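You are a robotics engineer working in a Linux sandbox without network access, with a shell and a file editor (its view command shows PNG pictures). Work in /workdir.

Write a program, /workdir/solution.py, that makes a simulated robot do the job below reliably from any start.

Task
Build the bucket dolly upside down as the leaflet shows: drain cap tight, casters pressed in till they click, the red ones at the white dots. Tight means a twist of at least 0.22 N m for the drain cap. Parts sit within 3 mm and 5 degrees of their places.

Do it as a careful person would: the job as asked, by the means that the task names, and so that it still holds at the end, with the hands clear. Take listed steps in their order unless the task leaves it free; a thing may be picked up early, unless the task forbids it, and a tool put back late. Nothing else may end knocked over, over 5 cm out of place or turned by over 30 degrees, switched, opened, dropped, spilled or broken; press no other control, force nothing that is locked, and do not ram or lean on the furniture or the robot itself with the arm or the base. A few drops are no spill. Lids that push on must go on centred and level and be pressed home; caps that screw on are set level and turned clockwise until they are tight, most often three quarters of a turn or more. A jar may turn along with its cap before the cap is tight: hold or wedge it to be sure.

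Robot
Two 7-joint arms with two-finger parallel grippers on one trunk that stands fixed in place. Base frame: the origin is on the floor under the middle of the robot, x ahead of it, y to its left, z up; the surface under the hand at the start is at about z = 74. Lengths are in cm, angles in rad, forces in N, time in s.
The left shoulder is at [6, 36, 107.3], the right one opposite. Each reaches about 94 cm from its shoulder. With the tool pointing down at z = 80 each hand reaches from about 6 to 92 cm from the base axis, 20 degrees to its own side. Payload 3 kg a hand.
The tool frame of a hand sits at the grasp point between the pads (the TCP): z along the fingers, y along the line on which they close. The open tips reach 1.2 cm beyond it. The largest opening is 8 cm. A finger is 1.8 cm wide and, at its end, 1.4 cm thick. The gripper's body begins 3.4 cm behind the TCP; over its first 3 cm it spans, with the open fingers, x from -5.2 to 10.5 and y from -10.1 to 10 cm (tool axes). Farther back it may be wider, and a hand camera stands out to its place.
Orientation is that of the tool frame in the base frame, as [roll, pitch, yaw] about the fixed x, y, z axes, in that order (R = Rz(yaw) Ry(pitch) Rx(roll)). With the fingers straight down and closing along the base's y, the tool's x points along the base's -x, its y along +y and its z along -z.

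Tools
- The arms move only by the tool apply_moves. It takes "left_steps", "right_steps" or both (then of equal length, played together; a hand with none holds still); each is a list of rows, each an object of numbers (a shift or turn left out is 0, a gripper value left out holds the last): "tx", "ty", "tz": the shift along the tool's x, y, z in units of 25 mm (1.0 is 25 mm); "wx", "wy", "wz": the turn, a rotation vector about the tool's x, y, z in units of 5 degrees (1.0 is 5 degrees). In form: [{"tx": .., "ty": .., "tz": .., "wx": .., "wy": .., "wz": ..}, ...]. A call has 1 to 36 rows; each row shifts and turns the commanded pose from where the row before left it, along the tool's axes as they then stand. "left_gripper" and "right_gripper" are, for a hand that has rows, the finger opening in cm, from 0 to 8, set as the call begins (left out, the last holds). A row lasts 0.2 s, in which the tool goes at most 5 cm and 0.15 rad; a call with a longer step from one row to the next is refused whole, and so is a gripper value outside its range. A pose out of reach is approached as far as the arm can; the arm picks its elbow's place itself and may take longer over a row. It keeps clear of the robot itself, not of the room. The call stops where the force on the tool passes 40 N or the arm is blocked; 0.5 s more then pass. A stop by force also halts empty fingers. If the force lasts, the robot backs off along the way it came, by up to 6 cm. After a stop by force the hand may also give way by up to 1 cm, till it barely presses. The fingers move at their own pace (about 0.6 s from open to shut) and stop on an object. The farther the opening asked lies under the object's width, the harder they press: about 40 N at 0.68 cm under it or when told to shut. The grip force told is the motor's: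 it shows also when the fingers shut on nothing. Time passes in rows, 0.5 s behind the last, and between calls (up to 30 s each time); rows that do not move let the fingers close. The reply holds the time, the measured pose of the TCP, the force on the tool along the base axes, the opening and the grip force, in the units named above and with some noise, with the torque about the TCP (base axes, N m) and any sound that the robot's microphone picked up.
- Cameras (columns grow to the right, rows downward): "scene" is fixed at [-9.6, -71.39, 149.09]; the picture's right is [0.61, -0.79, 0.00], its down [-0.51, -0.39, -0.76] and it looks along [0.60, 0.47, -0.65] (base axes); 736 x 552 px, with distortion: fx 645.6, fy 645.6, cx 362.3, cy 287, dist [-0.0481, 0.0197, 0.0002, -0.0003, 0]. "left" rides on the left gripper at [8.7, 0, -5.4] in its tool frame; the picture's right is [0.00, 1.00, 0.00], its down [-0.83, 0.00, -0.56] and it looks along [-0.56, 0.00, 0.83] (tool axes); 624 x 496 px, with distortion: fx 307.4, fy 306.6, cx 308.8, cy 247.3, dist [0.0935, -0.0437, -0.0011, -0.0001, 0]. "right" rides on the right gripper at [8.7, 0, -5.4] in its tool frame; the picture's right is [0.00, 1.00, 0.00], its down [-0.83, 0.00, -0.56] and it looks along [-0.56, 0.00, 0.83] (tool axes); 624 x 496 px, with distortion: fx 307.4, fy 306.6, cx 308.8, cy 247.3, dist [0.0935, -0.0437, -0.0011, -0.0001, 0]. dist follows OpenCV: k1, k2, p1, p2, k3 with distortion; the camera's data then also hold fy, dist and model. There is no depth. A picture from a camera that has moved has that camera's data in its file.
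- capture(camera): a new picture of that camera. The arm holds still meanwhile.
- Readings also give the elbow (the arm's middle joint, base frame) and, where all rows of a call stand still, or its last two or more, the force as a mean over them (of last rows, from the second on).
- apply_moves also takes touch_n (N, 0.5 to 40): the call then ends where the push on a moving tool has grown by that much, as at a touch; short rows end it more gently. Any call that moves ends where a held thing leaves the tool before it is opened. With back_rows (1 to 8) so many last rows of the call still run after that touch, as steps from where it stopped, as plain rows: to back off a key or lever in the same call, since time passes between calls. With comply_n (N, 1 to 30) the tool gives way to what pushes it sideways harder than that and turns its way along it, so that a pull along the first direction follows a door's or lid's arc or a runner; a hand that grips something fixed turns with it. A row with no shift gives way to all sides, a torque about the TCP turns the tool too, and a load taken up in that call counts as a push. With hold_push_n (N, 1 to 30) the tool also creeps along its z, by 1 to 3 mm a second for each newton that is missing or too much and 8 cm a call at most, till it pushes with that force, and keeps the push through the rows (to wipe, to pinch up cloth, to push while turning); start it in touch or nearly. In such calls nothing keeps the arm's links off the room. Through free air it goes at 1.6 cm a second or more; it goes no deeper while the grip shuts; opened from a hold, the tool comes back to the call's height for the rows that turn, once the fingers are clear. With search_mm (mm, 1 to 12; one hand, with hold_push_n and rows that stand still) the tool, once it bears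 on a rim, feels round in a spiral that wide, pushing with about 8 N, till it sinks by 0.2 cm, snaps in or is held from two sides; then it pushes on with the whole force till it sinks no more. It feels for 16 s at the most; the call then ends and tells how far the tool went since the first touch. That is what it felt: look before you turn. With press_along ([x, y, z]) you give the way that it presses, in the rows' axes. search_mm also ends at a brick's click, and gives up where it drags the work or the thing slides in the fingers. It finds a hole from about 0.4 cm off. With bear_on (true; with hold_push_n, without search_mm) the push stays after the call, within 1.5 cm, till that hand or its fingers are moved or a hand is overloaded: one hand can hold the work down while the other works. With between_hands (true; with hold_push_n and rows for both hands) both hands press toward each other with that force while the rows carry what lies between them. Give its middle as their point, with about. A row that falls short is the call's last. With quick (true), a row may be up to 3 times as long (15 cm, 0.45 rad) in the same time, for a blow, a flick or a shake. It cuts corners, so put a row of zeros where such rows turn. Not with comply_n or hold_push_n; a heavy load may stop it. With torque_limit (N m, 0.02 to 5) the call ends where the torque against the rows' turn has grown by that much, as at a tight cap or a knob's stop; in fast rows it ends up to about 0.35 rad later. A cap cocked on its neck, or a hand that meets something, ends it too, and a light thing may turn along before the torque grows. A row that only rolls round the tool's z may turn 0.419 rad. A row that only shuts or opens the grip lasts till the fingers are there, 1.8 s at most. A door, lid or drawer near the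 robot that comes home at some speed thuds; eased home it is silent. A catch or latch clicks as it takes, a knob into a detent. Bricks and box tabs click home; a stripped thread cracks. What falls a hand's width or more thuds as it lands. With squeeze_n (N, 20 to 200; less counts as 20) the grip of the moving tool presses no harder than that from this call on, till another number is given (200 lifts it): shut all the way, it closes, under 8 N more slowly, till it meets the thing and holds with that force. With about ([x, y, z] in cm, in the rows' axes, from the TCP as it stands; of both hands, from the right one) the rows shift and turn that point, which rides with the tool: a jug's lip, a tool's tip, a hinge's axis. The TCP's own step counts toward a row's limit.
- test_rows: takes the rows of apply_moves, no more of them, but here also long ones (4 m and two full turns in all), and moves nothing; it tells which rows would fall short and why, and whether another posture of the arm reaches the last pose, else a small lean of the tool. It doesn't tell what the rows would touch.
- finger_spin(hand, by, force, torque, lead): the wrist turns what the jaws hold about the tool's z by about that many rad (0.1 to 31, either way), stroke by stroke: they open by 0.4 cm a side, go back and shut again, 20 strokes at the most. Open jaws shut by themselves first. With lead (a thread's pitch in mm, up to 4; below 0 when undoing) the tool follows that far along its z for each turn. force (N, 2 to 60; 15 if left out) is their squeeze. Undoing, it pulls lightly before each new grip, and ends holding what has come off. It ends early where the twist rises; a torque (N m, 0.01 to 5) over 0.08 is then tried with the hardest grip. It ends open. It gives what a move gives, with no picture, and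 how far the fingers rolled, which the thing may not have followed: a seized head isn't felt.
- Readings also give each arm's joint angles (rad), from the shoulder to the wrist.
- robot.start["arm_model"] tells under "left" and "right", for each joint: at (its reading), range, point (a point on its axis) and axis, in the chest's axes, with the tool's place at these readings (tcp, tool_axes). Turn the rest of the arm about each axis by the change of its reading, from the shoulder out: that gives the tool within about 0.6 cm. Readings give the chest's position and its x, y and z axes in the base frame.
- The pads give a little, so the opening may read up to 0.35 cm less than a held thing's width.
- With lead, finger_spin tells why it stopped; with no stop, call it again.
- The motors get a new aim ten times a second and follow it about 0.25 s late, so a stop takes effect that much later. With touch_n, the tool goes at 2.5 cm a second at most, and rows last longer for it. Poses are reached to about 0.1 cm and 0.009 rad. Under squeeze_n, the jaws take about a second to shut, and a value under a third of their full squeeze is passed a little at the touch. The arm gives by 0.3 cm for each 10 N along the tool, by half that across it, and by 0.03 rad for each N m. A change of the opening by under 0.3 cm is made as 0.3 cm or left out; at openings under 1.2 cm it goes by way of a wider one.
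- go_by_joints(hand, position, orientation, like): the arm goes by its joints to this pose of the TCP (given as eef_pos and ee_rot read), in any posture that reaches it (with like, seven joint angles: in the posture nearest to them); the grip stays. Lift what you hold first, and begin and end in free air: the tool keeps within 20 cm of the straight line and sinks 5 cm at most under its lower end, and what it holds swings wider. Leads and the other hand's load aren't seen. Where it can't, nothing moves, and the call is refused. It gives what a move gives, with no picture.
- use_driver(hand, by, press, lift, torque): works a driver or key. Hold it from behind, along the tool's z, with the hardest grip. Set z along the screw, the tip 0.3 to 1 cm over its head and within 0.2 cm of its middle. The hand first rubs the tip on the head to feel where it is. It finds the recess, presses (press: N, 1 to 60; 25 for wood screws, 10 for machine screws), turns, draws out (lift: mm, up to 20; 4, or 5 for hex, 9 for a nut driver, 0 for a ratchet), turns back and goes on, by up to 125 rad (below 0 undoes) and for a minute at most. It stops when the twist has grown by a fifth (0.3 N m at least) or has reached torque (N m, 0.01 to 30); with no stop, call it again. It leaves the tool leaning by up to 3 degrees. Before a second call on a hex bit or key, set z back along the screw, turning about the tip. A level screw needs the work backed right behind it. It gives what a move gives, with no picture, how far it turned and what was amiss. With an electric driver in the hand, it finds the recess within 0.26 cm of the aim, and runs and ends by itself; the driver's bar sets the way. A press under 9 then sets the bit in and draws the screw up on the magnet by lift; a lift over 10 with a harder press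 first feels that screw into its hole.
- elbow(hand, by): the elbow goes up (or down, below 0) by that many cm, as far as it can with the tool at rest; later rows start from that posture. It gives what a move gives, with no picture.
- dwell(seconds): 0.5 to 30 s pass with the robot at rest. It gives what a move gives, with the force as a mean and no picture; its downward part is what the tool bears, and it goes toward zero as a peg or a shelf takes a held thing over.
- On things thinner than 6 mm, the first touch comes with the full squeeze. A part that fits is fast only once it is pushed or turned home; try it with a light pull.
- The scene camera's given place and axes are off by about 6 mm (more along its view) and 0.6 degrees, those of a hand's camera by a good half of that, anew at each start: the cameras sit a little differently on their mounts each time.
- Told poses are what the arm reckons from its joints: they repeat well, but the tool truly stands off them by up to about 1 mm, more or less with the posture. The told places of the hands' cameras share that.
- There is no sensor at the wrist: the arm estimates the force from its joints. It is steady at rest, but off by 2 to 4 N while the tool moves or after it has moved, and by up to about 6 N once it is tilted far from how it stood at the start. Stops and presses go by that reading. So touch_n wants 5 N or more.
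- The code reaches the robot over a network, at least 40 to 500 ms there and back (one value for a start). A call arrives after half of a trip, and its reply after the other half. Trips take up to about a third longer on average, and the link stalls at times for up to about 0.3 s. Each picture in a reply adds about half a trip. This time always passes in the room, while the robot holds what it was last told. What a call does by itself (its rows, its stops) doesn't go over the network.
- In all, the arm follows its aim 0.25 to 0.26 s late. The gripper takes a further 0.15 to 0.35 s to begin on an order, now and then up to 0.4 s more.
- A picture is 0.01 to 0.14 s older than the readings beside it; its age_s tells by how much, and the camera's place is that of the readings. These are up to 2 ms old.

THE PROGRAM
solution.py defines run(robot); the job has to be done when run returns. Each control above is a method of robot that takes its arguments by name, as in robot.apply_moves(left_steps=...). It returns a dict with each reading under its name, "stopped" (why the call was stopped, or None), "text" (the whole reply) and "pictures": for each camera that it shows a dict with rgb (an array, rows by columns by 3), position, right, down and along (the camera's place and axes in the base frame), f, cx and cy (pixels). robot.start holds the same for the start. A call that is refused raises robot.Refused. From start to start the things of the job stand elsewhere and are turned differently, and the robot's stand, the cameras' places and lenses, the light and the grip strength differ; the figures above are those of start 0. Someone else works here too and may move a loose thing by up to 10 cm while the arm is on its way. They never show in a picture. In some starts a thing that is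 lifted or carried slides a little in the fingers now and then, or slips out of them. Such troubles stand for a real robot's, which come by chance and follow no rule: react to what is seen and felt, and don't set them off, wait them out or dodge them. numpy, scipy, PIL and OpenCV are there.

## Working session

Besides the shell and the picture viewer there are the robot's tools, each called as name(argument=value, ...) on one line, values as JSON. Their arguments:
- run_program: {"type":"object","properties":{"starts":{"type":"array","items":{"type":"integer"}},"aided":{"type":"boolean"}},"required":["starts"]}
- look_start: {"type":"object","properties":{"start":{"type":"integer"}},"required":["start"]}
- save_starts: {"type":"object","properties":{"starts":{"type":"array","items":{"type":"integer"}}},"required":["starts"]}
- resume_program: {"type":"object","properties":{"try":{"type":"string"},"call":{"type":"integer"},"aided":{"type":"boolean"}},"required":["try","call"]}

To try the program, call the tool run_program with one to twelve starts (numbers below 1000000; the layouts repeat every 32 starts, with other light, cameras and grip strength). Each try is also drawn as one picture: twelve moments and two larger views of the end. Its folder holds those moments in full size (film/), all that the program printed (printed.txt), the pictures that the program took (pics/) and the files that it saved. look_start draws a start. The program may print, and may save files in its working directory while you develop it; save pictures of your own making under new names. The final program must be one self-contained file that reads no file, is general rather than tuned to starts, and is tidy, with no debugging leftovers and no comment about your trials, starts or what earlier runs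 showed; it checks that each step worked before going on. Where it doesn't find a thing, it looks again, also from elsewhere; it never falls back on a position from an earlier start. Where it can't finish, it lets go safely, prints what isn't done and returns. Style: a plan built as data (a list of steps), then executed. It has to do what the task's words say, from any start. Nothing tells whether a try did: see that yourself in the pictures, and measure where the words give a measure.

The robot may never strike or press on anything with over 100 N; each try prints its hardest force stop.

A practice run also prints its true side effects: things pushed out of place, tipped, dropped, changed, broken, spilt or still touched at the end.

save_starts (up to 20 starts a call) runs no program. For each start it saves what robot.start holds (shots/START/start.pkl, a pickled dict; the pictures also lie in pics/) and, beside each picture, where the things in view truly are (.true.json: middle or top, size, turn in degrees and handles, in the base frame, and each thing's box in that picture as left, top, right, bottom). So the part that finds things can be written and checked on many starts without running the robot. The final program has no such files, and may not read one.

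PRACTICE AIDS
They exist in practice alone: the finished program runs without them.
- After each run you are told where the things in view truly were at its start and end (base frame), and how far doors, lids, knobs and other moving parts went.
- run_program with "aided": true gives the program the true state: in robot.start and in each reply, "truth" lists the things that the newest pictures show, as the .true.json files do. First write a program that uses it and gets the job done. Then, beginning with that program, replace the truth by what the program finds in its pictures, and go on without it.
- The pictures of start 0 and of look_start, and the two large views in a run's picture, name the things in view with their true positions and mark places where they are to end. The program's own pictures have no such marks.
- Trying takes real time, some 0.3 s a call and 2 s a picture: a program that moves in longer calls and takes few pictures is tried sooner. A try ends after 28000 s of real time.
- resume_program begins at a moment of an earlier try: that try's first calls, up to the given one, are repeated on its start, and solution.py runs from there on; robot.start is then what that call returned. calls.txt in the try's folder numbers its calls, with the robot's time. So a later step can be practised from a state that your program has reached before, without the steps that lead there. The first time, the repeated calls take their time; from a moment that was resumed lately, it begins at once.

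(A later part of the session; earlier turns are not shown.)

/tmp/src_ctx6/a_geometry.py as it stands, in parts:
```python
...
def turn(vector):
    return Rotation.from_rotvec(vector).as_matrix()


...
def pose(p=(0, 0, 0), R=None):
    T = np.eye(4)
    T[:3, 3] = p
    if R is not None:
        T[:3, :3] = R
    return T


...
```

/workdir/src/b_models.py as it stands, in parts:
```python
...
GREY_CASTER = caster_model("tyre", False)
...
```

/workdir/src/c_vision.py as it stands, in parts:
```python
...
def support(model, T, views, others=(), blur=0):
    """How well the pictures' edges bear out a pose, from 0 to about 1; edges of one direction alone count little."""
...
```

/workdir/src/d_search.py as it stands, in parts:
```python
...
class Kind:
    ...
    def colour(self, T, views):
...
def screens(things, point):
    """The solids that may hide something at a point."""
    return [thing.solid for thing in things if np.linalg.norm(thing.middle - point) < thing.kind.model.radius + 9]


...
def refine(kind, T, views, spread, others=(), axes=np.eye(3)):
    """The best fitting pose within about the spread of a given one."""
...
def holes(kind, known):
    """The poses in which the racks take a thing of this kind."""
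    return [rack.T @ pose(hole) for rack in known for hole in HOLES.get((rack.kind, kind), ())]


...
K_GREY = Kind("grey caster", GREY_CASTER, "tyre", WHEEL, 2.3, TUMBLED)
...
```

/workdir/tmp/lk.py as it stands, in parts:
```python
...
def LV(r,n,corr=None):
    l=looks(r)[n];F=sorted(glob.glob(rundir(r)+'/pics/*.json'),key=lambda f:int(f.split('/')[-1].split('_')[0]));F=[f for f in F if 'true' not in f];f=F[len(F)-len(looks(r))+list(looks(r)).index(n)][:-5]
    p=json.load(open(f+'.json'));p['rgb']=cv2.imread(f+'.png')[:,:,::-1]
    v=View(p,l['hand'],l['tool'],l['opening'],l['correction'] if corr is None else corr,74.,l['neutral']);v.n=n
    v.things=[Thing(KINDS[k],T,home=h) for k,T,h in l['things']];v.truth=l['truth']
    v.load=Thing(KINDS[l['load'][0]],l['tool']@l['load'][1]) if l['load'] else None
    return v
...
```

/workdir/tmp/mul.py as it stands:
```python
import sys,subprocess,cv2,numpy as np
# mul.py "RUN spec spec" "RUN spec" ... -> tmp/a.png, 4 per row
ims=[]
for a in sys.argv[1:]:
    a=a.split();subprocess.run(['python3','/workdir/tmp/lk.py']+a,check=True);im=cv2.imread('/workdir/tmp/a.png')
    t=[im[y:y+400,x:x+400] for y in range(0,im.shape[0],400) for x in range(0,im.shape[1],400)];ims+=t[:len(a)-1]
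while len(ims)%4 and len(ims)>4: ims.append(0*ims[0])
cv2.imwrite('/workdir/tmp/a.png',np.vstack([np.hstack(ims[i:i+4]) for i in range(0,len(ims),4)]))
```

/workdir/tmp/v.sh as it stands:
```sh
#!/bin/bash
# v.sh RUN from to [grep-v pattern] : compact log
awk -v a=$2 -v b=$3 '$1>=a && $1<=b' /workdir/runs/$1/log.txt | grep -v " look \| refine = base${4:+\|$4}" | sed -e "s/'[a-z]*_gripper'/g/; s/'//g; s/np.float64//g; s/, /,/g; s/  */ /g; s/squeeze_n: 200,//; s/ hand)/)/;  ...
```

```bash
cd /workdir && export OMP_NUM_THREADS=1; python3 tmp/mul.py "020_start1 206:load:4 421:load:7 467:load:7"; cat src/d_search.py
```

```text
# ------------------------------------------------------------------ finding things

AREA = ((31, 100), (-76, 66))  # the spans of x and y in which things are sought
SURE, DOUBTFUL = 0.45, 0.25  # ratings of a fit


def sphere(count):
    z = 1 - (2 * np.arange(count) + 1) / count
    a = np.arange(count) * np.pi * (3 - 5 ** 0.5)
    return np.stack([np.sqrt(1 - z * z) * np.cos(a), np.sqrt(1 - z * z) * np.sin(a), z], 1)


def spins(count):
    return turn(np.arange(count)[:, None] * 2 * np.pi / count * Z)


def attitudes(ups, turns):
    """Orientations in which each of these directions of a thing points up, turned about the vertical."""
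    return np.concatenate([spins(turns) @ aligning(unit(up), Z) for up in ups])


def lattice(area, step, height=0.0):
    return np.stack(np.meshgrid(np.arange(*area[0], step), np.arange(*area[1], step), [height], indexing="ij"), -1)[:, :, 0]


class Kind:
    """A sort of thing: its shape, the colour by which it is spotted, and how it may lie."""

    SIGHTS = sphere(160)

    def __init__(self, name, model, stuff, anchor, blob, usual, upset=None, detail=56):
        self.name, self.model, self.stuff, self.detail = name, model, stuff, detail
        self.anchor, self.blob = np.array(anchor, float), blob  # middle and radius of the coloured patch
        self.usual, self.upset = usual, usual if upset is None else upset  # orientations; those after a fall

    @cached_property
    def sketches(self):
        """For each direction of sight, a fixed number of visible edge points and coloured points."""
        model, rows = self.model, []
        patch = np.vstack([apply(s.frame, s.surface(1.5 * model.spacing)) for s in model.solids if s.stuff == self.stuff])
        for sight in self.SIGHTS:
            eye = model.middle + sight * (25 + 2 * model.radius)
            points, tangents, weights = model.outline(eye, 1.3)
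            weights = weights * np.linalg.norm(np.cross(tangents, sight), axis=1)
            picks = np.searchsorted(np.cumsum(weights) / weights.sum(), (np.arange(self.detail) + 0.5) / self.detail)
            shown = patch[~model.hides(patch, eye)]
            shown = shown if len(shown) else patch
            rows.append((points[picks], tangents[picks], shown[np.random.default_rng(0).integers(len(shown), size=16)]))
        return [np.array(column, np.float32) for column in zip(*rows)]

    @cached_property
    def skin(self):
        return self.model.surface(0.14)

    def rises(self, orientations):
        """How high the anchor lies over the floor in these orientations."""
        return (orientations[:, 2] @ (self.anchor - self.model.points).T).max(1)

    def scores(self, R, p, views, stride):
        """Rates many poses at once (rotations, places of the anchor), so many cm apart, by edges and colour."""
        totals = np.zeros((3, len(R)))
        for view in views:
            depth = np.maximum(view.local(p)[:, 2:], 1)
            inside = np.flatnonzero((np.abs(view.pixels(p) - view.centre) < view.centre + view.focal * self.model.radius / depth).all(1))
            for i in range(0, len(inside), 4000):
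                some = inside[i:i + 4000]
                pixels = 0.45 * stride * view.focal[0] / np.median(depth[some])
                totals[:, some] += self.evidence(R[some], p[some], view, min((1, 2, 4, 8), key=lambda b: abs(np.log(b / pixels))))
        return (totals[0] + 0.4 * totals[1]) / (totals[2] + 0.4)

    def evidence(self, R, p, view, blur):
        points, tangents, patches = self.sketches
        origin = p - R @ self.anchor
        sight = ((np.einsum("nij,ni->nj", R, view.eye - origin) - self.model.middle) @ self.SIGHTS.T).argmax(1)
        Rt = (R.transpose(0, 2, 1) @ view.camera[:3, :3]).astype(np.float32)
        shift = view.local(origin).astype(np.float32)[:, None]
        focal, centre = view.focal.astype(np.float32), view.centre.astype(np.float32)
        q, t, c = points[sight] @ Rt + shift, tangents[sight] @ Rt, patches[sight] @ Rt + shift
        flat = q[..., :2] / np.maximum(q[..., 2:], 1)
        du, dv = t[..., 0] - flat[..., 0] * t[..., 2], t[..., 1] - flat[..., 1] * t[..., 2]
        pixels = flat * focal + centre
        grain = sample(view.grain(blur), pixels)
        edges = (grain[..., 0] * (dv * dv - du * du) - 2 * grain[..., 1] * du * dv) / (du * du + dv * dv + 1e-6)
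        colour = sample(view.stuff(self.stuff), c[..., :2] / np.maximum(c[..., 2:], 1) * focal + centre)
        return edges.mean(1), colour.mean(1), sample(view.clear, pixels[:, ::4], cv2.INTER_NEAREST).mean(1)

    def colour(self, T, views):
        shares = []
        for view in views:
            sight = np.argmax(self.SIGHTS @ (apply(inverse(T), view.eye) - self.model.middle))
            points = apply(T, self.sketches[2][sight])
            shares += list(sample(view.stuff(self.stuff), view.pixels(points[view.shows(points)])))
        return float(np.mean(shares)) if shares else 0.0


@dataclass(eq=False)
class Thing:
    kind: Kind
    T: np.ndarray
    rating: float = 1.0
    berth: object = None  # its place in the base, once it is set in
    home: bool = False  # mounted for good

    @property
    def middle(self):
        return apply(self.T, self.kind.model.middle)

    @property
    def solid(self):
        return self.kind.model, self.T

    @property
    def points(self):
        return apply(self.T, self.kind.model.points)

    def distance(self, points):
        return self.kind.model.distance(apply(inverse(self.T), points))

    def clashes(self, other):
        """Whether the two cannot both be where they are taken to be."""
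        apart = self.middle - other.middle
        if np.linalg.norm(apart) > self.kind.model.radius + other.kind.model.radius:
            return False
        if other.kind in FLOORS:
            return np.mean(other.distance(self.points) < 0.1) > 0.7
        return np.hypot(apart[0], apart[1]) < 1.6 or np.mean(other.distance(self.points) < 0.1) > 0.3


def best_views(views, point, count):
    """The views that show a point largest, with its surroundings in the clear."""
    ring = np.vstack([point, point + 2.0 * around(8)])
    merits = [view.shows(ring).mean() ** 3 * view.scale(point) * unit(view.eye - point)[2] for view in views]
    return [views[i] for i in np.argsort(merits)[::-1][:count] if merits[i] > 0.15 * max(merits)]


def screens(things, point):
    """The solids that may hide something at a point."""
    return [thing.solid for thing in things if np.linalg.norm(thing.middle - point) < thing.kind.model.radius + 9]


def rated(kind, T, views, others=()):
    return Thing(kind, T, support(kind.model, T, views, others) * (0.4 + 0.6 * min(1.0, kind.colour(T, views) / 0.5)))


def peaks(scores, apart, count):
    found = np.argwhere((scores == ndimage.maximum_filter(scores, int(apart) | 1)) & (scores > 0.02))
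    return sorted(map(tuple, found), key=lambda ij: -scores[ij])[:count]


def colour_spots(kind, views, heights, known, count, area=AREA):
    """Places where the views agree on a patch of the kind's colour that no known thing explains."""
    step, layers = 0.5, []
    grid = lattice(area, step)
    free = [view.clear & (1 - sum((view.cover(*thing.solid) for thing in known if thing.kind not in FLOORS),
                                  0 * view.clear).clip(0, 1)) for view in views]
    for height in heights:
        votes, seen = np.zeros((2,) + grid.shape[:2], np.float32)
        for view, mask in zip(views, free):
            pixels = view.pixels(grid + height * Z)
            weight = sample(mask, pixels, cv2.INTER_NEAREST) * np.maximum(unit(view.eye - grid - height * Z)[..., 2], 0) ** 2
            votes += weight * sample(view.stuff(kind.stuff), pixels)
            seen += weight
        inner, outer = (cv2.GaussianBlur(votes, (0, 0), k * kind.blob / step)
                        / (cv2.GaussianBlur(seen, (0, 0), k * kind.blob / step) + 0.3) for k in (0.55, 1.5))
        layers.append(inner - 0.9 * outer)
    levels = np.argmax(layers, 0)
    return [grid[ij] + heights[levels[ij]] * Z for ij in peaks(np.max(layers, 0), 1.6 * kind.blob / step, count)]


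def shape_spots(kind, views, orientations, floors, count, area, step):
    """The best scoring poses on a lattice; floors gives the heights under its points."""
    grid = lattice(area, step)
    p = grid.reshape(-1, 3)
    p = p + floors(p)[:, None] * Z
    rises = kind.rises(orientations)
    scores = np.array([kind.scores(np.tile(R, (len(p), 1, 1)), p + rise * Z, views, step).reshape(grid.shape[:2])
                       for R, rise in zip(orientations, rises)])
    best, p = scores.argmax(0), p.reshape(grid.shape)
    return [pose(p[ij] + rises[best[ij]] * Z - orientations[best[ij]] @ kind.anchor, orientations[best[ij]])
            for ij in peaks(scores.max(0), 5, count)]


def climb(kind, R, p, views, stride, spread, keeps, others=(), axes=np.eye(3)):
    """Narrows many rough poses down to the best fitting one."""
    rng = np.random.default_rng(0)
    lever = 1.8 / kind.model.radius * np.ones(3)
    scores = kind.scores(R, p, views, stride)
    for keep in keeps:
        best = np.argsort(-scores)[:keep]
        stride = max(0.6 * stride, 0.06)
        noise = rng.normal(size=(len(best), 40, 6)) * (np.arange(40) > 0)[:, None]
        noise = (noise * np.minimum(0.7 * stride * np.r_[1, 1, 1, lever], 0.4 * np.array(spread))).reshape(-1, 6)
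        R = turn(noise[:, 3:] @ axes.T) @ np.repeat(R[best], 40, 0)
        p = np.repeat(p[best], 40, 0) + noise[:, :3] @ axes.T
        scores = kind.scores(R, p, views, stride).reshape(-1, 40)
        best = scores.argmax(1) + 40 * np.arange(len(scores))
        R, p, scores = R[best], p[best], scores.ravel()[best]
    tried = []
    for i in np.argsort(-scores):
        if len(tried) < 3 and all(np.linalg.norm(R[i] - R[j]) + 0.5 * np.linalg.norm(p[i] - p[j]) > 0.25 for j in tried):
            tried.append(i)
    fitted = [fit(kind.model, pose(p[i] - R[i] @ kind.anchor, R[i]), views, spread, (4, 3, 2, 1.5), others, axes) for i in tried]
    return max((rated(kind, T, views, others) for T in fitted), key=lambda thing: thing.rating)


def search(kind, spot, views, floors, orientations, others=()):
    """The best fitting pose of a kind with its anchor near a spot, resting on one of the floors."""
    span = 0.6 * kind.blob + 0.3
    steps = np.linspace(-span, span, int(np.clip(np.sqrt(20000 / len(orientations)), 5, 15)))
    offsets = np.stack(np.meshgrid(steps, steps, floors), -1).reshape(-1, 3) + spot * (1, 1, 0)
    p = (offsets[None] + kind.rises(orientations)[:, None, None] * Z).reshape(-1, 3)
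    spread = FREE if np.ptp(orientations[:, 2, 2]) > 0.01 else LEVEL
    keeps = (160, 80, 30, 12) if len(orientations) > 100 else (26, 13, 5, 3)
    return climb(kind, np.repeat(orientations, len(offsets), 0), p, views, steps[1] - steps[0], spread, keeps, others)


def refine(kind, T, views, spread, others=(), axes=np.eye(3)):
    """The best fitting pose within about the spread of a given one."""
    steps = np.random.default_rng(0).normal(size=(1200, 6)) * spread
    stride = max(0.15, 0.4 * max(spread[:3]))
    far = climb(kind, turn(steps[:, 3:] @ axes.T) @ T[:3, :3], apply(T, kind.anchor) + steps[:, :3] @ axes.T, views,
                stride, spread, (24, 12, 6, 4), others, axes)
    near = rated(kind, fit(kind.model, T, views, spread, (6, 4, 3, 2, 1.5), others, axes), views, others)
    return far if far.rating > near.rating + 0.02 else near


def floor_heights(points, known, table):
    """The height of the rack, the base or else the table under each point."""
    heights = np.full(len(points), table)
    for thing in known:
        if thing.kind in FLOORS:
            top = apply(thing.T, thing.kind.anchor)[2]
            heights[thing.distance(points * (1, 1, 0) + (top - 0.5) * Z) < 0] = top
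    return heights


def holes(kind, known):
    """The poses in which the racks take a thing of this kind."""
    return [rack.T @ pose(hole) for rack in known for hole in HOLES.get((rack.kind, kind), ())]


def rested(thing, views, known, table):
    """A fitted thing, set down on the floor or in the hole that it is nearly on, and level where it nearly is."""
    kind, T = thing.kind, thing.T
    if kind in RINGS and T[2, 2] < 0:
        T = T @ pose(2 * kind.model.middle[2] * Z, turn(np.pi * X))
    up = T[:3, 1 if kind in CASTERS else 2]
    level = abs(up[2]) > 0.98
    if level:
        T = stepped(T, np.r_[0, 0, 0, turn_vector(aligning(up, np.sign(up[2]) * Z))], apply(T, kind.model.middle))
    points = apply(T, kind.model.points)
    floors = [hole[2, 3] for hole in holes(kind, known) if np.linalg.norm((hole - T)[:2, 3]) < 0.8 and T[2, 2] > 0.9]
    gap = min((points[:, 2].min() - floor for floor in floors or floor_heights(points[::9], known, table)), key=abs)
    if abs(gap) > 0.8:
        return thing
    ray = sum(unit(view.eye - thing.middle) for view in views)
    others = screens([other for other in known if other is not thing], thing.middle)
    T = fit(kind.model, shifted(T, -gap * ray / ray[2]), views, SEATED if level else (1, 1, 0.05, 0.05, 0.05, 0.3), (4, 3, 2, 1.5), others)
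    found = rated(kind, T, views, others)
    return found if level and abs(gap) < 0.4 or found.rating > thing.rating - (0.06 if gap > -0.3 else 0.15) else thing


def candidates(kind, views, known, table, wanted, upset, area):
    """Fits of a kind, wherever there is a sign of one."""
    orientations = kind.upset if upset else kind.usual
    for hole in holes(kind, known):
        spot = apply(hole, kind.anchor * Z)
        if best_views(views, spot, 3):
            R = spins(60 if kind.anchor[0] else 1)
            yield climb(kind, R, hole[:3, 3] + R @ kind.anchor, best_views(views, spot, 3), 0.35, LOOSE, (8, 4, 3), screens(known, spot))
    if kind.blob < 2:
        spots = [apply(T, kind.anchor) for T in shape_spots(
            kind, views, orientations, lambda p: floor_heights(p, known, table), 3 * wanted + 12, area, 0.5 if upset else 0.35)]
    else:
        heights = table + np.array((1.5, 4, 6.5) if kind.anchor[2] > 5 else (kind.anchor[2], kind.anchor[2] + 3))
        spots = colour_spots(kind, views, heights, known, 2 * wanted + (12 if kind is K_GREY else 3), area)
    for spot in spots:
        if best_views(views, spot, 3):
            floors = np.unique(floor_heights(spot + np.vstack([0 * Z, 2 * around(6)]), known, table))
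            chosen = best_views(views, spot, 3)
            yield rested(search(kind, spot, chosen, floors, orientations, screens(known, spot)), chosen, known, table)


def find_all(kind, views, known, table, wanted, upset=False, area=AREA):
    """Up to so many things of a kind that are not among the known ones, the surest first."""
    kept = []
    for thing in sorted(candidates(kind, views, known, table, wanted, upset, area), key=lambda t: -t.rating):
        if thing.rating > DOUBTFUL and not any(thing.clashes(other) for other in known + kept):
            kept.append(thing)
    return kept[:wanted]


LOOSE = (0.15, 0.15, 0.15, 0.04, 0.04, 0.3)  # the spread of a thing that stands in a hole
UPRIGHT = np.eye(3)[None]
TOPPLED = np.concatenate([attitudes([Z, -Z], 1), attitudes([X + 0.12 * Z], 24)])
CASTER_UPS = unit([Y, -Y, X - 0.13 * Z, -X - 0.18 * Z, -X + 0.62 * Z])
TUMBLED = np.concatenate([attitudes([Z, *CASTER_UPS], 36), attitudes([up for up in sphere(60) if up[2] > -0.6], 18)])
TIPPED = np.concatenate([UPRIGHT, attitudes([X + 4 * Z, X + 1.8 * Z, X + Z, X], 16)])

K_BASE = Kind("base", BASE, "green", PLATE * Z, 12, spins(180)[:36])
K_CASTER_RACK = Kind("caster rack", CASTER_RACK, "wood", 2.8 * Z, 9, spins(72)[:36])
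K_SLEEVE_RACK = Kind("sleeve rack", SLEEVE_RACK, "wood", 2.0 * Z, 8, spins(72)[:36])
K_LEAFLET = Kind("leaflet", LEAFLET, "paper", LEAFLET.middle, 14, turn(np.linspace(-0.45, 0.45, 23)[:, None] * Z), detail=120)
K_STRAINER = Kind("strainer", STRAINER, "steel", 2.0 * Z, 1.2, UPRIGHT, TOPPLED)
K_GASKET = Kind("gasket", GASKET, "orange", 0.4 * Z, 2.6, UPRIGHT, TIPPED)
K_CAP = Kind("drain cap", CAP, "yellow", 2.2 * Z, 2.2, spins(36)[:18], attitudes([Z, -Z, X, Y, X + Y, X - Y, X - Z], 24))
K_BUMPER = Kind("bumper", BUMPER, "black", 0.9 * Z, 3.2, UPRIGHT, TIPPED)
K_SLEEVE = Kind("sleeve", SLEEVE, "white", 2.7 * Z, 1.2, UPRIGHT, TOPPLED)
K_RED = Kind("red caster", RED_CASTER, "red", WHEEL, 2.3, TUMBLED)
K_GREY = Kind("grey caster", GREY_CASTER, "tyre", WHEEL, 2.3, TUMBLED)

FLOORS = (K_BASE, K_CASTER_RACK, K_SLEEVE_RACK)
CASTERS, RINGS = (K_RED, K_GREY), (K_GASKET, K_BUMPER)
ROUND = RINGS + (K_STRAINER, K_SLEEVE)
HOLES = {(K_CASTER_RACK, K_RED): CASTER_HOLES, (K_CASTER_RACK, K_GREY): CASTER_HOLES, (K_SLEEVE_RACK, K_SLEEVE): SLEEVE_HOLES}
```

View /workdir/tmp/a.png

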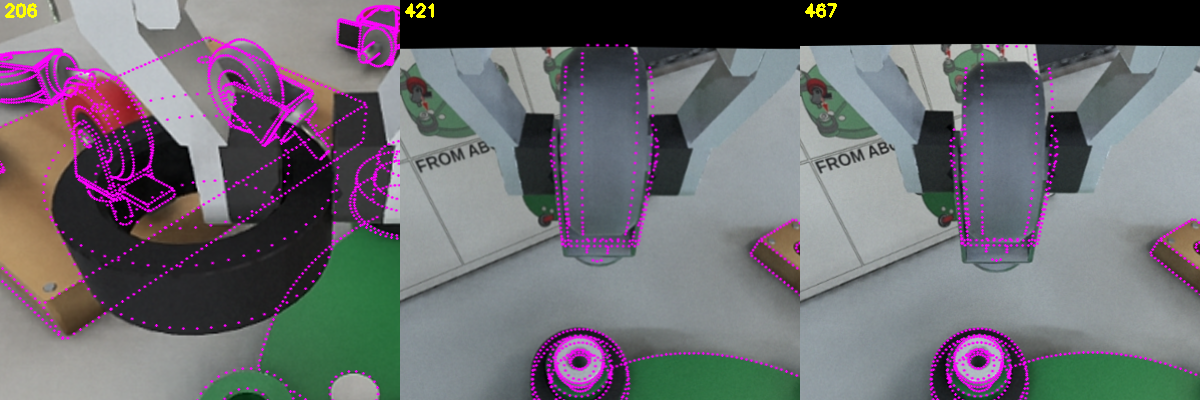

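```bash
cd /workdir && export OMP_NUM_THREADS=1; W=200 tmp/v.sh 020_start1 44 60 " \. " | grep -i "caster"; grep -n "grey caster.*49\.[0-9]*, 4[01]" runs/020_start1/log.txt | cut -c1-200 | head; python3 tmp/mul.py "020_start1 413:49,39.2,78.8:6 415:49,39.2,78.8:6 2:49,39.2,78.8:6:n 8:49,39.2,78.8:6:n"; cat src/b_models.py | sed -n 1,110p
```

```text
 44 find_floor = caster rack r0.40 [58.9,34.85,74.0] up[-0.0,0.0,1.0] yaw-0.3 
 44 find_all = red caster [54. 30. 79.]r0.45 [84. 34. 76.]r0.45
 44 examine: red caster r0.45 [79.84,32.34,75.5] up[0.99,0.14,0.0] yaw97.9 TRUTH d[0.03,-0.31,0.0] tilt91 yaw97.0
 51 refine = red caster r0.73 [79.98,32.76,75.55] up[0.99,0.13,-0.01] yaw97.4 TRUTH d[0.19,0.06,-0.0] tilt91 yaw97.0 moved [0.14 0.42 0.04] [-0.6 0.4 -0.6]
 51 examine = red caster r0.73 [79.98,32.77,75.5] up[0.99,0.13,-0.0] yaw97.4 TRUTH d[0.19,0.07,-0.0] tilt91 yaw97.0
 51 find_all = grey caster [60. 51. 76.]r0.47 [49. 40. 80.]r0.41 [64. 28. 79.]r0.38
 51 examine: grey caster r0.41 [49.65,41.87,75.41] up[-0.03,-0.66,0.75] yaw102.0 TRUTH d[0.29,0.7,0.78] tilt0 yaw-90.0
 57 refine = grey caster r0.47 [49.13,41.2,74.71] up[-0.0,-0.53,0.85] yaw89.8 TRUTH d[0.12,0.7,0.35] tilt0 yaw-90.0 moved [-0.52 -0.67 -0.7 ] [-8.6 7. -6.3]
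 57 examine = grey caster r0.47 [49.13,41.2,74.71] up[-0.0,-0.53,0.85] yaw89.8 TRUTH d[0.12,0.7,0.35] tilt0 yaw-90.0
 57 examine: grey caster r0.38 [64.79,23.7,77.59] up[-0.12,0.87,0.47] yaw99.0 
87:  51  examine: grey caster r0.41 [49.65, 41.87, 75.41] up[-0.03, -0.66, 0.75] yaw102.0 TRUTH d[0.29, 0.7, 0.78] tilt0 yaw-90.0
94:  57   refine = grey caster r0.47 [49.13, 41.2, 74.71] up[-0.0, -0.53, 0.85] yaw89.8 TRUTH d[0.12, 0.7, 0.35] tilt0 yaw-90.0 moved [-0.52 -0.67 -0.7 ] [-8.6  7.  -6.3]
95:  57  examine = grey caster r0.47 [49.13, 41.2, 74.71] up[-0.0, -0.53, 0.85] yaw89.8 TRUTH d[0.12, 0.7, 0.35] tilt0 yaw-90.0
722: 415     refine = grey caster r0.46 [49.22, 41.04, 74.71] up[-0.01, -0.51, 0.86] yaw90.6 TRUTH d[0.17, 0.67, 0.38] tilt0 yaw-90.0 moved [ 0.09 -0.16  0.  ] [-1.6 -0.6  0.4]
723: 415    locate = True grey caster r0.46 [49.22, 41.04, 74.71] up[-0.01, -0.51, 0.86] yaw90.6 TRUTH d[0.17, 0.67, 0.38] tilt0 yaw-90.0


# ------------------------------------------------------------------ the gripper (in the tool's frame)

CAMERA = np.array([8.7, 0, -5.4])
CAMERA_LEAN = 0.596  # between the tool's z and the camera's view
PAD = 0.3  # the pads' middle lies this far beyond the TCP
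DOWN = np.diag([-1.0, 1.0, -1.0])


def finger_model(opening, margin=0.0):
    g, m = opening / 2, margin
    solids = []
    for side in (1, -1):
        frame = pose(R=np.stack([side * Y, Z, side * X], 1))
        tip = [(g - m, -0.6 - m), (g + 1.45 + m, -0.6 - m), (g + 1.4 + m, 1.15 + m), (g - m, 1.15 + m)]
        link = [(g + 1.7 - m, -2.3), (g + 2.65 + m, -2.3), (g + 1.5 + m, -0.6), (g + 0.8 - m, -0.6)]
        solids += [Prism(tip, -0.9 - m, 0.9 + m, frame), Prism(link, -1.0 - m, 1.0 + m, frame),
                   block((g + 1.0 - m, g + 2.65 + m), (-3.6, -2.3), (-1.05 - m, 1.05 + m), frame=frame)]
    return Model(solids, 0.25)


class Pads:
    """Those edges of the wide open fingers' pads that stand out in every picture."""

    LINES = np.array([[(0.87, 4.93, -0.45), (0.87, 4.93, 0.85)], [(0.87, 4.15, 0.96), (0.87, 4.8, 0.96)],
                      [(-0.87, 4.15, -0.55), (-0.87, 4.7, -0.55)], [(-0.7, 4.79, -0.55), (0.7, 4.79, -0.55)]])

    def outline(self, eye):
        starts, ends = np.moveaxis(np.concatenate([self.LINES, self.LINES * (1, -1, 1)]), 1, 0)
        points = np.linspace(starts, ends, 6).reshape(-1, 3)
        return points, np.tile(unit(ends - starts), (6, 1)), np.ones(len(points))


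PADS = Pads()
HAND = Model([
    block((-2.4, 2.4), (-10.2, 10.2), (-11, -3.4)),
    block((-3.2, 3.2), (-4, 4), (-11, -6)),
    block((-5.3, -2.4), (-1.7, 1.7), (-8.2, -4.3)),
    block((2.4, 7.5), (-0.6, 0.6), (-10, -6.5)),
    block((7.3, 11.5), (-1.5, 1.5), (-8.4, -4.4)),
    Tube(8.9, -16, -11.2),
    Tube(6.0, -27, -16),
], 0.7)

# ------------------------------------------------------------------ the things (z up, origin under their middle)

PLATE, SOCKET_TOP, SPIGOT_TOP = 3.45, 6.2, 5.55
SOCKETS = 14.2 * around(5)
BRAKED = (2, 3)  # the sockets with the white dots
DOTS = np.array([turn(Z * k * 2 * np.pi / 5) @ [9.78, side * 1.8, PLATE] for k in BRAKED for side in (-1, 1)])
CASTER_HOLES = [(x, y, 0.4) for x, y in ((-10, 5.5), (0, 5.5), (10, 5.5), (-5, -3.5), (5, -3.5))]
SLEEVE_HOLES = [(x, 0, 0.3) for x in np.arange(-12.5, 13, 5)]
STEM, WHEEL = 2.4, np.array([1.49, 0, 6.39])


def base_model():
    solids = [Tube(14.05, 0, PLATE, stuff="green", rims=(0, 1, 0)),
              Tube(1.52, PLATE, SPIGOT_TOP, 0.99, rims=(0, 1, 0.5))]
    for k, socket in enumerate(SOCKETS):
        solids += [Tube(1.695, PLATE, SOCKET_TOP, 0.835, pose(socket), rims=(0, 1, 1)),
                   Tube(2.93, PLATE - 1, PLATE - 0.01, 0, pose(socket), rims=(0, 1, 0)),
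                   block((4.45, 11), (-0.19, 0.19), (PLATE, PLATE + 0.76), frame=pose(R=turn(Z * k * 2 * np.pi / 5)),
                         rims=(0, 0.3, 0))]
    return Model(solids + [Tube(1.0, 0, 0.02, 0, pose(dot), rims=(0, 2, 0)) for dot in DOTS])


def flanged_model(flange, body, bore, under, height, stuff):
    return Model([Tube(flange, under, height, bore, stuff=stuff, rims=(0.6, 1, 1)),
                  Tube(body, 0, under, bore, rims=(0.3, 0, 1))], 0.15)


def caster_model(tyre, braked):
    side = pose(R=np.stack([X, Z, -Y], 1))
    axle = pose(WHEEL) @ side
    cheek = [(-1.21, 3.11), (2.17, 3.11), (2.28, 6.7), (1.49, 7.21), (0.63, 6.7), (-1.21, 3.38)]
    solids = [Tube(0.37, 0, 0.15, rims=(1, 0, 0)), Tube(0.5, 0.15, STEM, rims=(0, 0, 1)), Tube(1.46, STEM, 3.11),
              block((-1.21, 2.17), (-1.38, 1.38), (3.11, 3.38), rims=(0.7, 0.2, 0)),
              Tube(2.5, -0.59, 0.59, 0, axle, tyre), Tube(2.19, -0.98, 0.98, 0, axle, tyre, (0.5, 0.5, 0)),
              Tube(1.37, -1.01, 1.01, 0, axle, "black", (2, 2, 0)), Tube(0.39, -1.5, 1.5, 0, axle, rims=(0.4, 0.4, 0.4)),
              Prism(cheek, 1.16, 1.38, side, rims=(0.3, 1, 0)), Prism(cheek, -1.38, -1.16, side, rims=(1, 0.3, 0))]
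    if braked:
        solids.append(block((2.17, 4.54), (-0.93, 0.93), (3.18, 3.6), stuff="black"))
    return Model(solids, 0.2)


def rack_model(length, width, height, holes, radius):
    return Model([block((-length / 2, length / 2), (-width / 2, width / 2), (0, height), stuff="wood", rims=(0.5, 1, 0.5))]
                 + [Tube(radius, height, height + 0.02, 0, pose((x, y, 0)), rims=(0, 3, 0)) for x, y, _ in holes], 0.4)


def leaflet_model():
    board = pose(0.3 * Z, turn(-1.03 * Y))
    panels = [((0.8, 9.5), (-20.4, 0)), ((9.5, 18.4), (0, 10.2)), ((18.4, 27.3), (-10.2, 0)), ((9.5, 27.3), (-20.4, 20.4))]
    return Model([block((0, 30.5), (-21.3, 21.3), (-0.5, 0), frame=board, stuff="paper", rims=(0.3, 1, 0))]
                 + [block(up, across, (0, 0.02), frame=board, rims=(0, 0.4, 0)) for up, across in panels], 0.8)


BASE = base_model()
STRAINER = flanged_model(1.305, 0.96, 0.86, 1.52, 2.31, "steel")
SLEEVE = flanged_model(1.245, 0.81, 0.52, 2.28, 2.98, "white")
GASKET = Model([Tube(2.18, 0, 0.79, 1.69, stuff="orange", rims=(0.7, 1, 1))], 0.2)
BUMPER = Model([Tube(2.7, 0, 1.52, 1.79, stuff="black")], 0.25)
CAP = Model([Tube(2.09, 0, 2.68, stuff="yellow", rims=(1, 0.7, 1)),
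             block((-1.76, 1.76), (-0.29, 0.29), (2.68, 3.68), stuff="yellow", rims=(0, 0.7, 0.5))], 0.2)
RED_CASTER = caster_model("red", True)
GREY_CASTER = caster_model("tyre", False)
CASTER_RACK = rack_model(26, 17, 2.8, CASTER_HOLES, 0.52)
SLEEVE_RACK = rack_model(31, 4.8, 2.0, SLEEVE_HOLES, 0.84)
LEAFLET = leaflet_model()Traceback (most recent call last):
  File "/workdir/tmp/lk.py", line 21, in <module>
    a=a.split(':');v=LV(r,int(a[0]));what=a[1] if len(a)>1 else ''
                     ~~^^^^^^^^^^^^^
  File "/workdir/tmp/lk.py", line 10, in LV
    l=looks(r)[n];F=sorted(glob.glob(rundir(r)+'/pics/*.json'),key=lambda f:int(f.split('/')[-1].split('_')[0]));F=[f for f in F if 'true' not in f];f=F[len(F)-len(looks(r))+list(looks(r)).index(n)][:-5]
      ~~~~~~~~^^^
KeyError: 2
Traceback (most recent call last):
  File "/workdir/tmp/mul.py", line 5, in <module>
    a=a.split();subprocess.run(['python3','/workdir/tmp/lk.py']+a,check=True);im=cv2.imread('/workdir/tmp/a.png')
                ~~~~~~~~~~~~~~^^^^^^^^^^^^^^^^^^^^^^^^^^^^^^^^^^^^^^^^^^^^^^^
subprocess.CalledProcessError: Command '['python3', '/workdir/tmp/lk.py', '020_start1', '413:49,39.2,78.8:6', '415:49,39.2,78.8:6', '2:49,39.2,78.8:6:n', '8:49,39.2,78.8:6:n']' returned non-zero exit status 1.
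```

View /workdir/tmp/a.png

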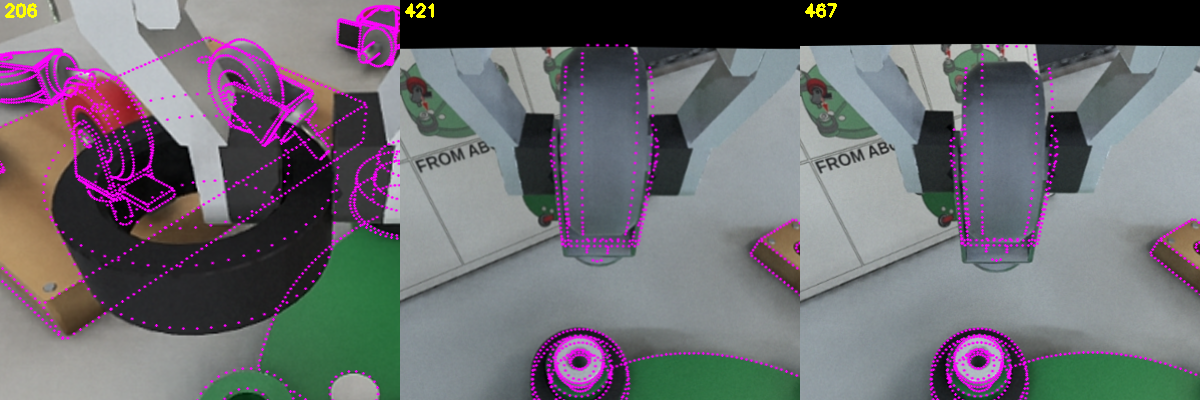

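```bash
cd /workdir && export OMP_NUM_THREADS=1; python3 tmp/mul.py "020_start1 53:49,39.2,78.8:6 55:49,39.2,78.8:6 57:49,39.2,78.8:6 413:49,39.2,78.8:6"; cat > tmp/t1.py <<'E'
import sys; sys.path.insert(0,'/workdir/tmp')
from lk import *
r='020_start1'
for ns in ((53,55,57),(413,415)):
    vs=[LV(r,n) for n in ns]
    things=vs[-1].things
    th=min([t for t in things if t.kind is K_GREY],key=lambda t:np.linalg.norm(t.middle-[49,39,79]))
    known=[t for t in things if t is not th]
    others=screens(known,th.middle)
    print('wrong',refine(K_GREY,th.T,vs,(0.35,0.35,0.25,0.08,0.08,0.12),others).rating)
    T=pose([48.9,40.45,74.4],turn(-np.pi/2*Z))
    f=refine(K_GREY,T,vs,(0.35,0.35,0.25,0.08,0.08,0.12),others);print('true',f.rating,f.T[:3,3],f.T[:3,2], support(GREY_CASTER,f.T,vs,others), K_GREY.colour(f.T,vs))
    print([h[:3,3].round(1) for h in holes(K_GREY,known)])
E
python3 tmp/t1.py
```

```text
wrong 0.4735791939814764
true 0.556039759802356 [49.17 40.54 74.52] [-0.01 -0.    1.  ] 0.556039759802356 0.5710416436195374
[array([48.9, 40.4, 74.4]), array([58.9, 40.4, 74.4]), array([68.9, 40.3, 74.4]), array([53.9, 31.4, 74.4]), array([63.9, 31.3, 74.4])]
wrong 0.45879443202697096
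true 0.3445593394407507 [49.1  40.5  74.43] [-0.02  0.    1.  ] 0.3445593394407507 0.7714062333106995
[array([48.9, 40.4, 74.4]), array([58.9, 40.4, 74.4]), array([68.9, 40.3, 74.4]), array([53.9, 31.4, 74.4]), array([63.9, 31.3, 74.4])]
```

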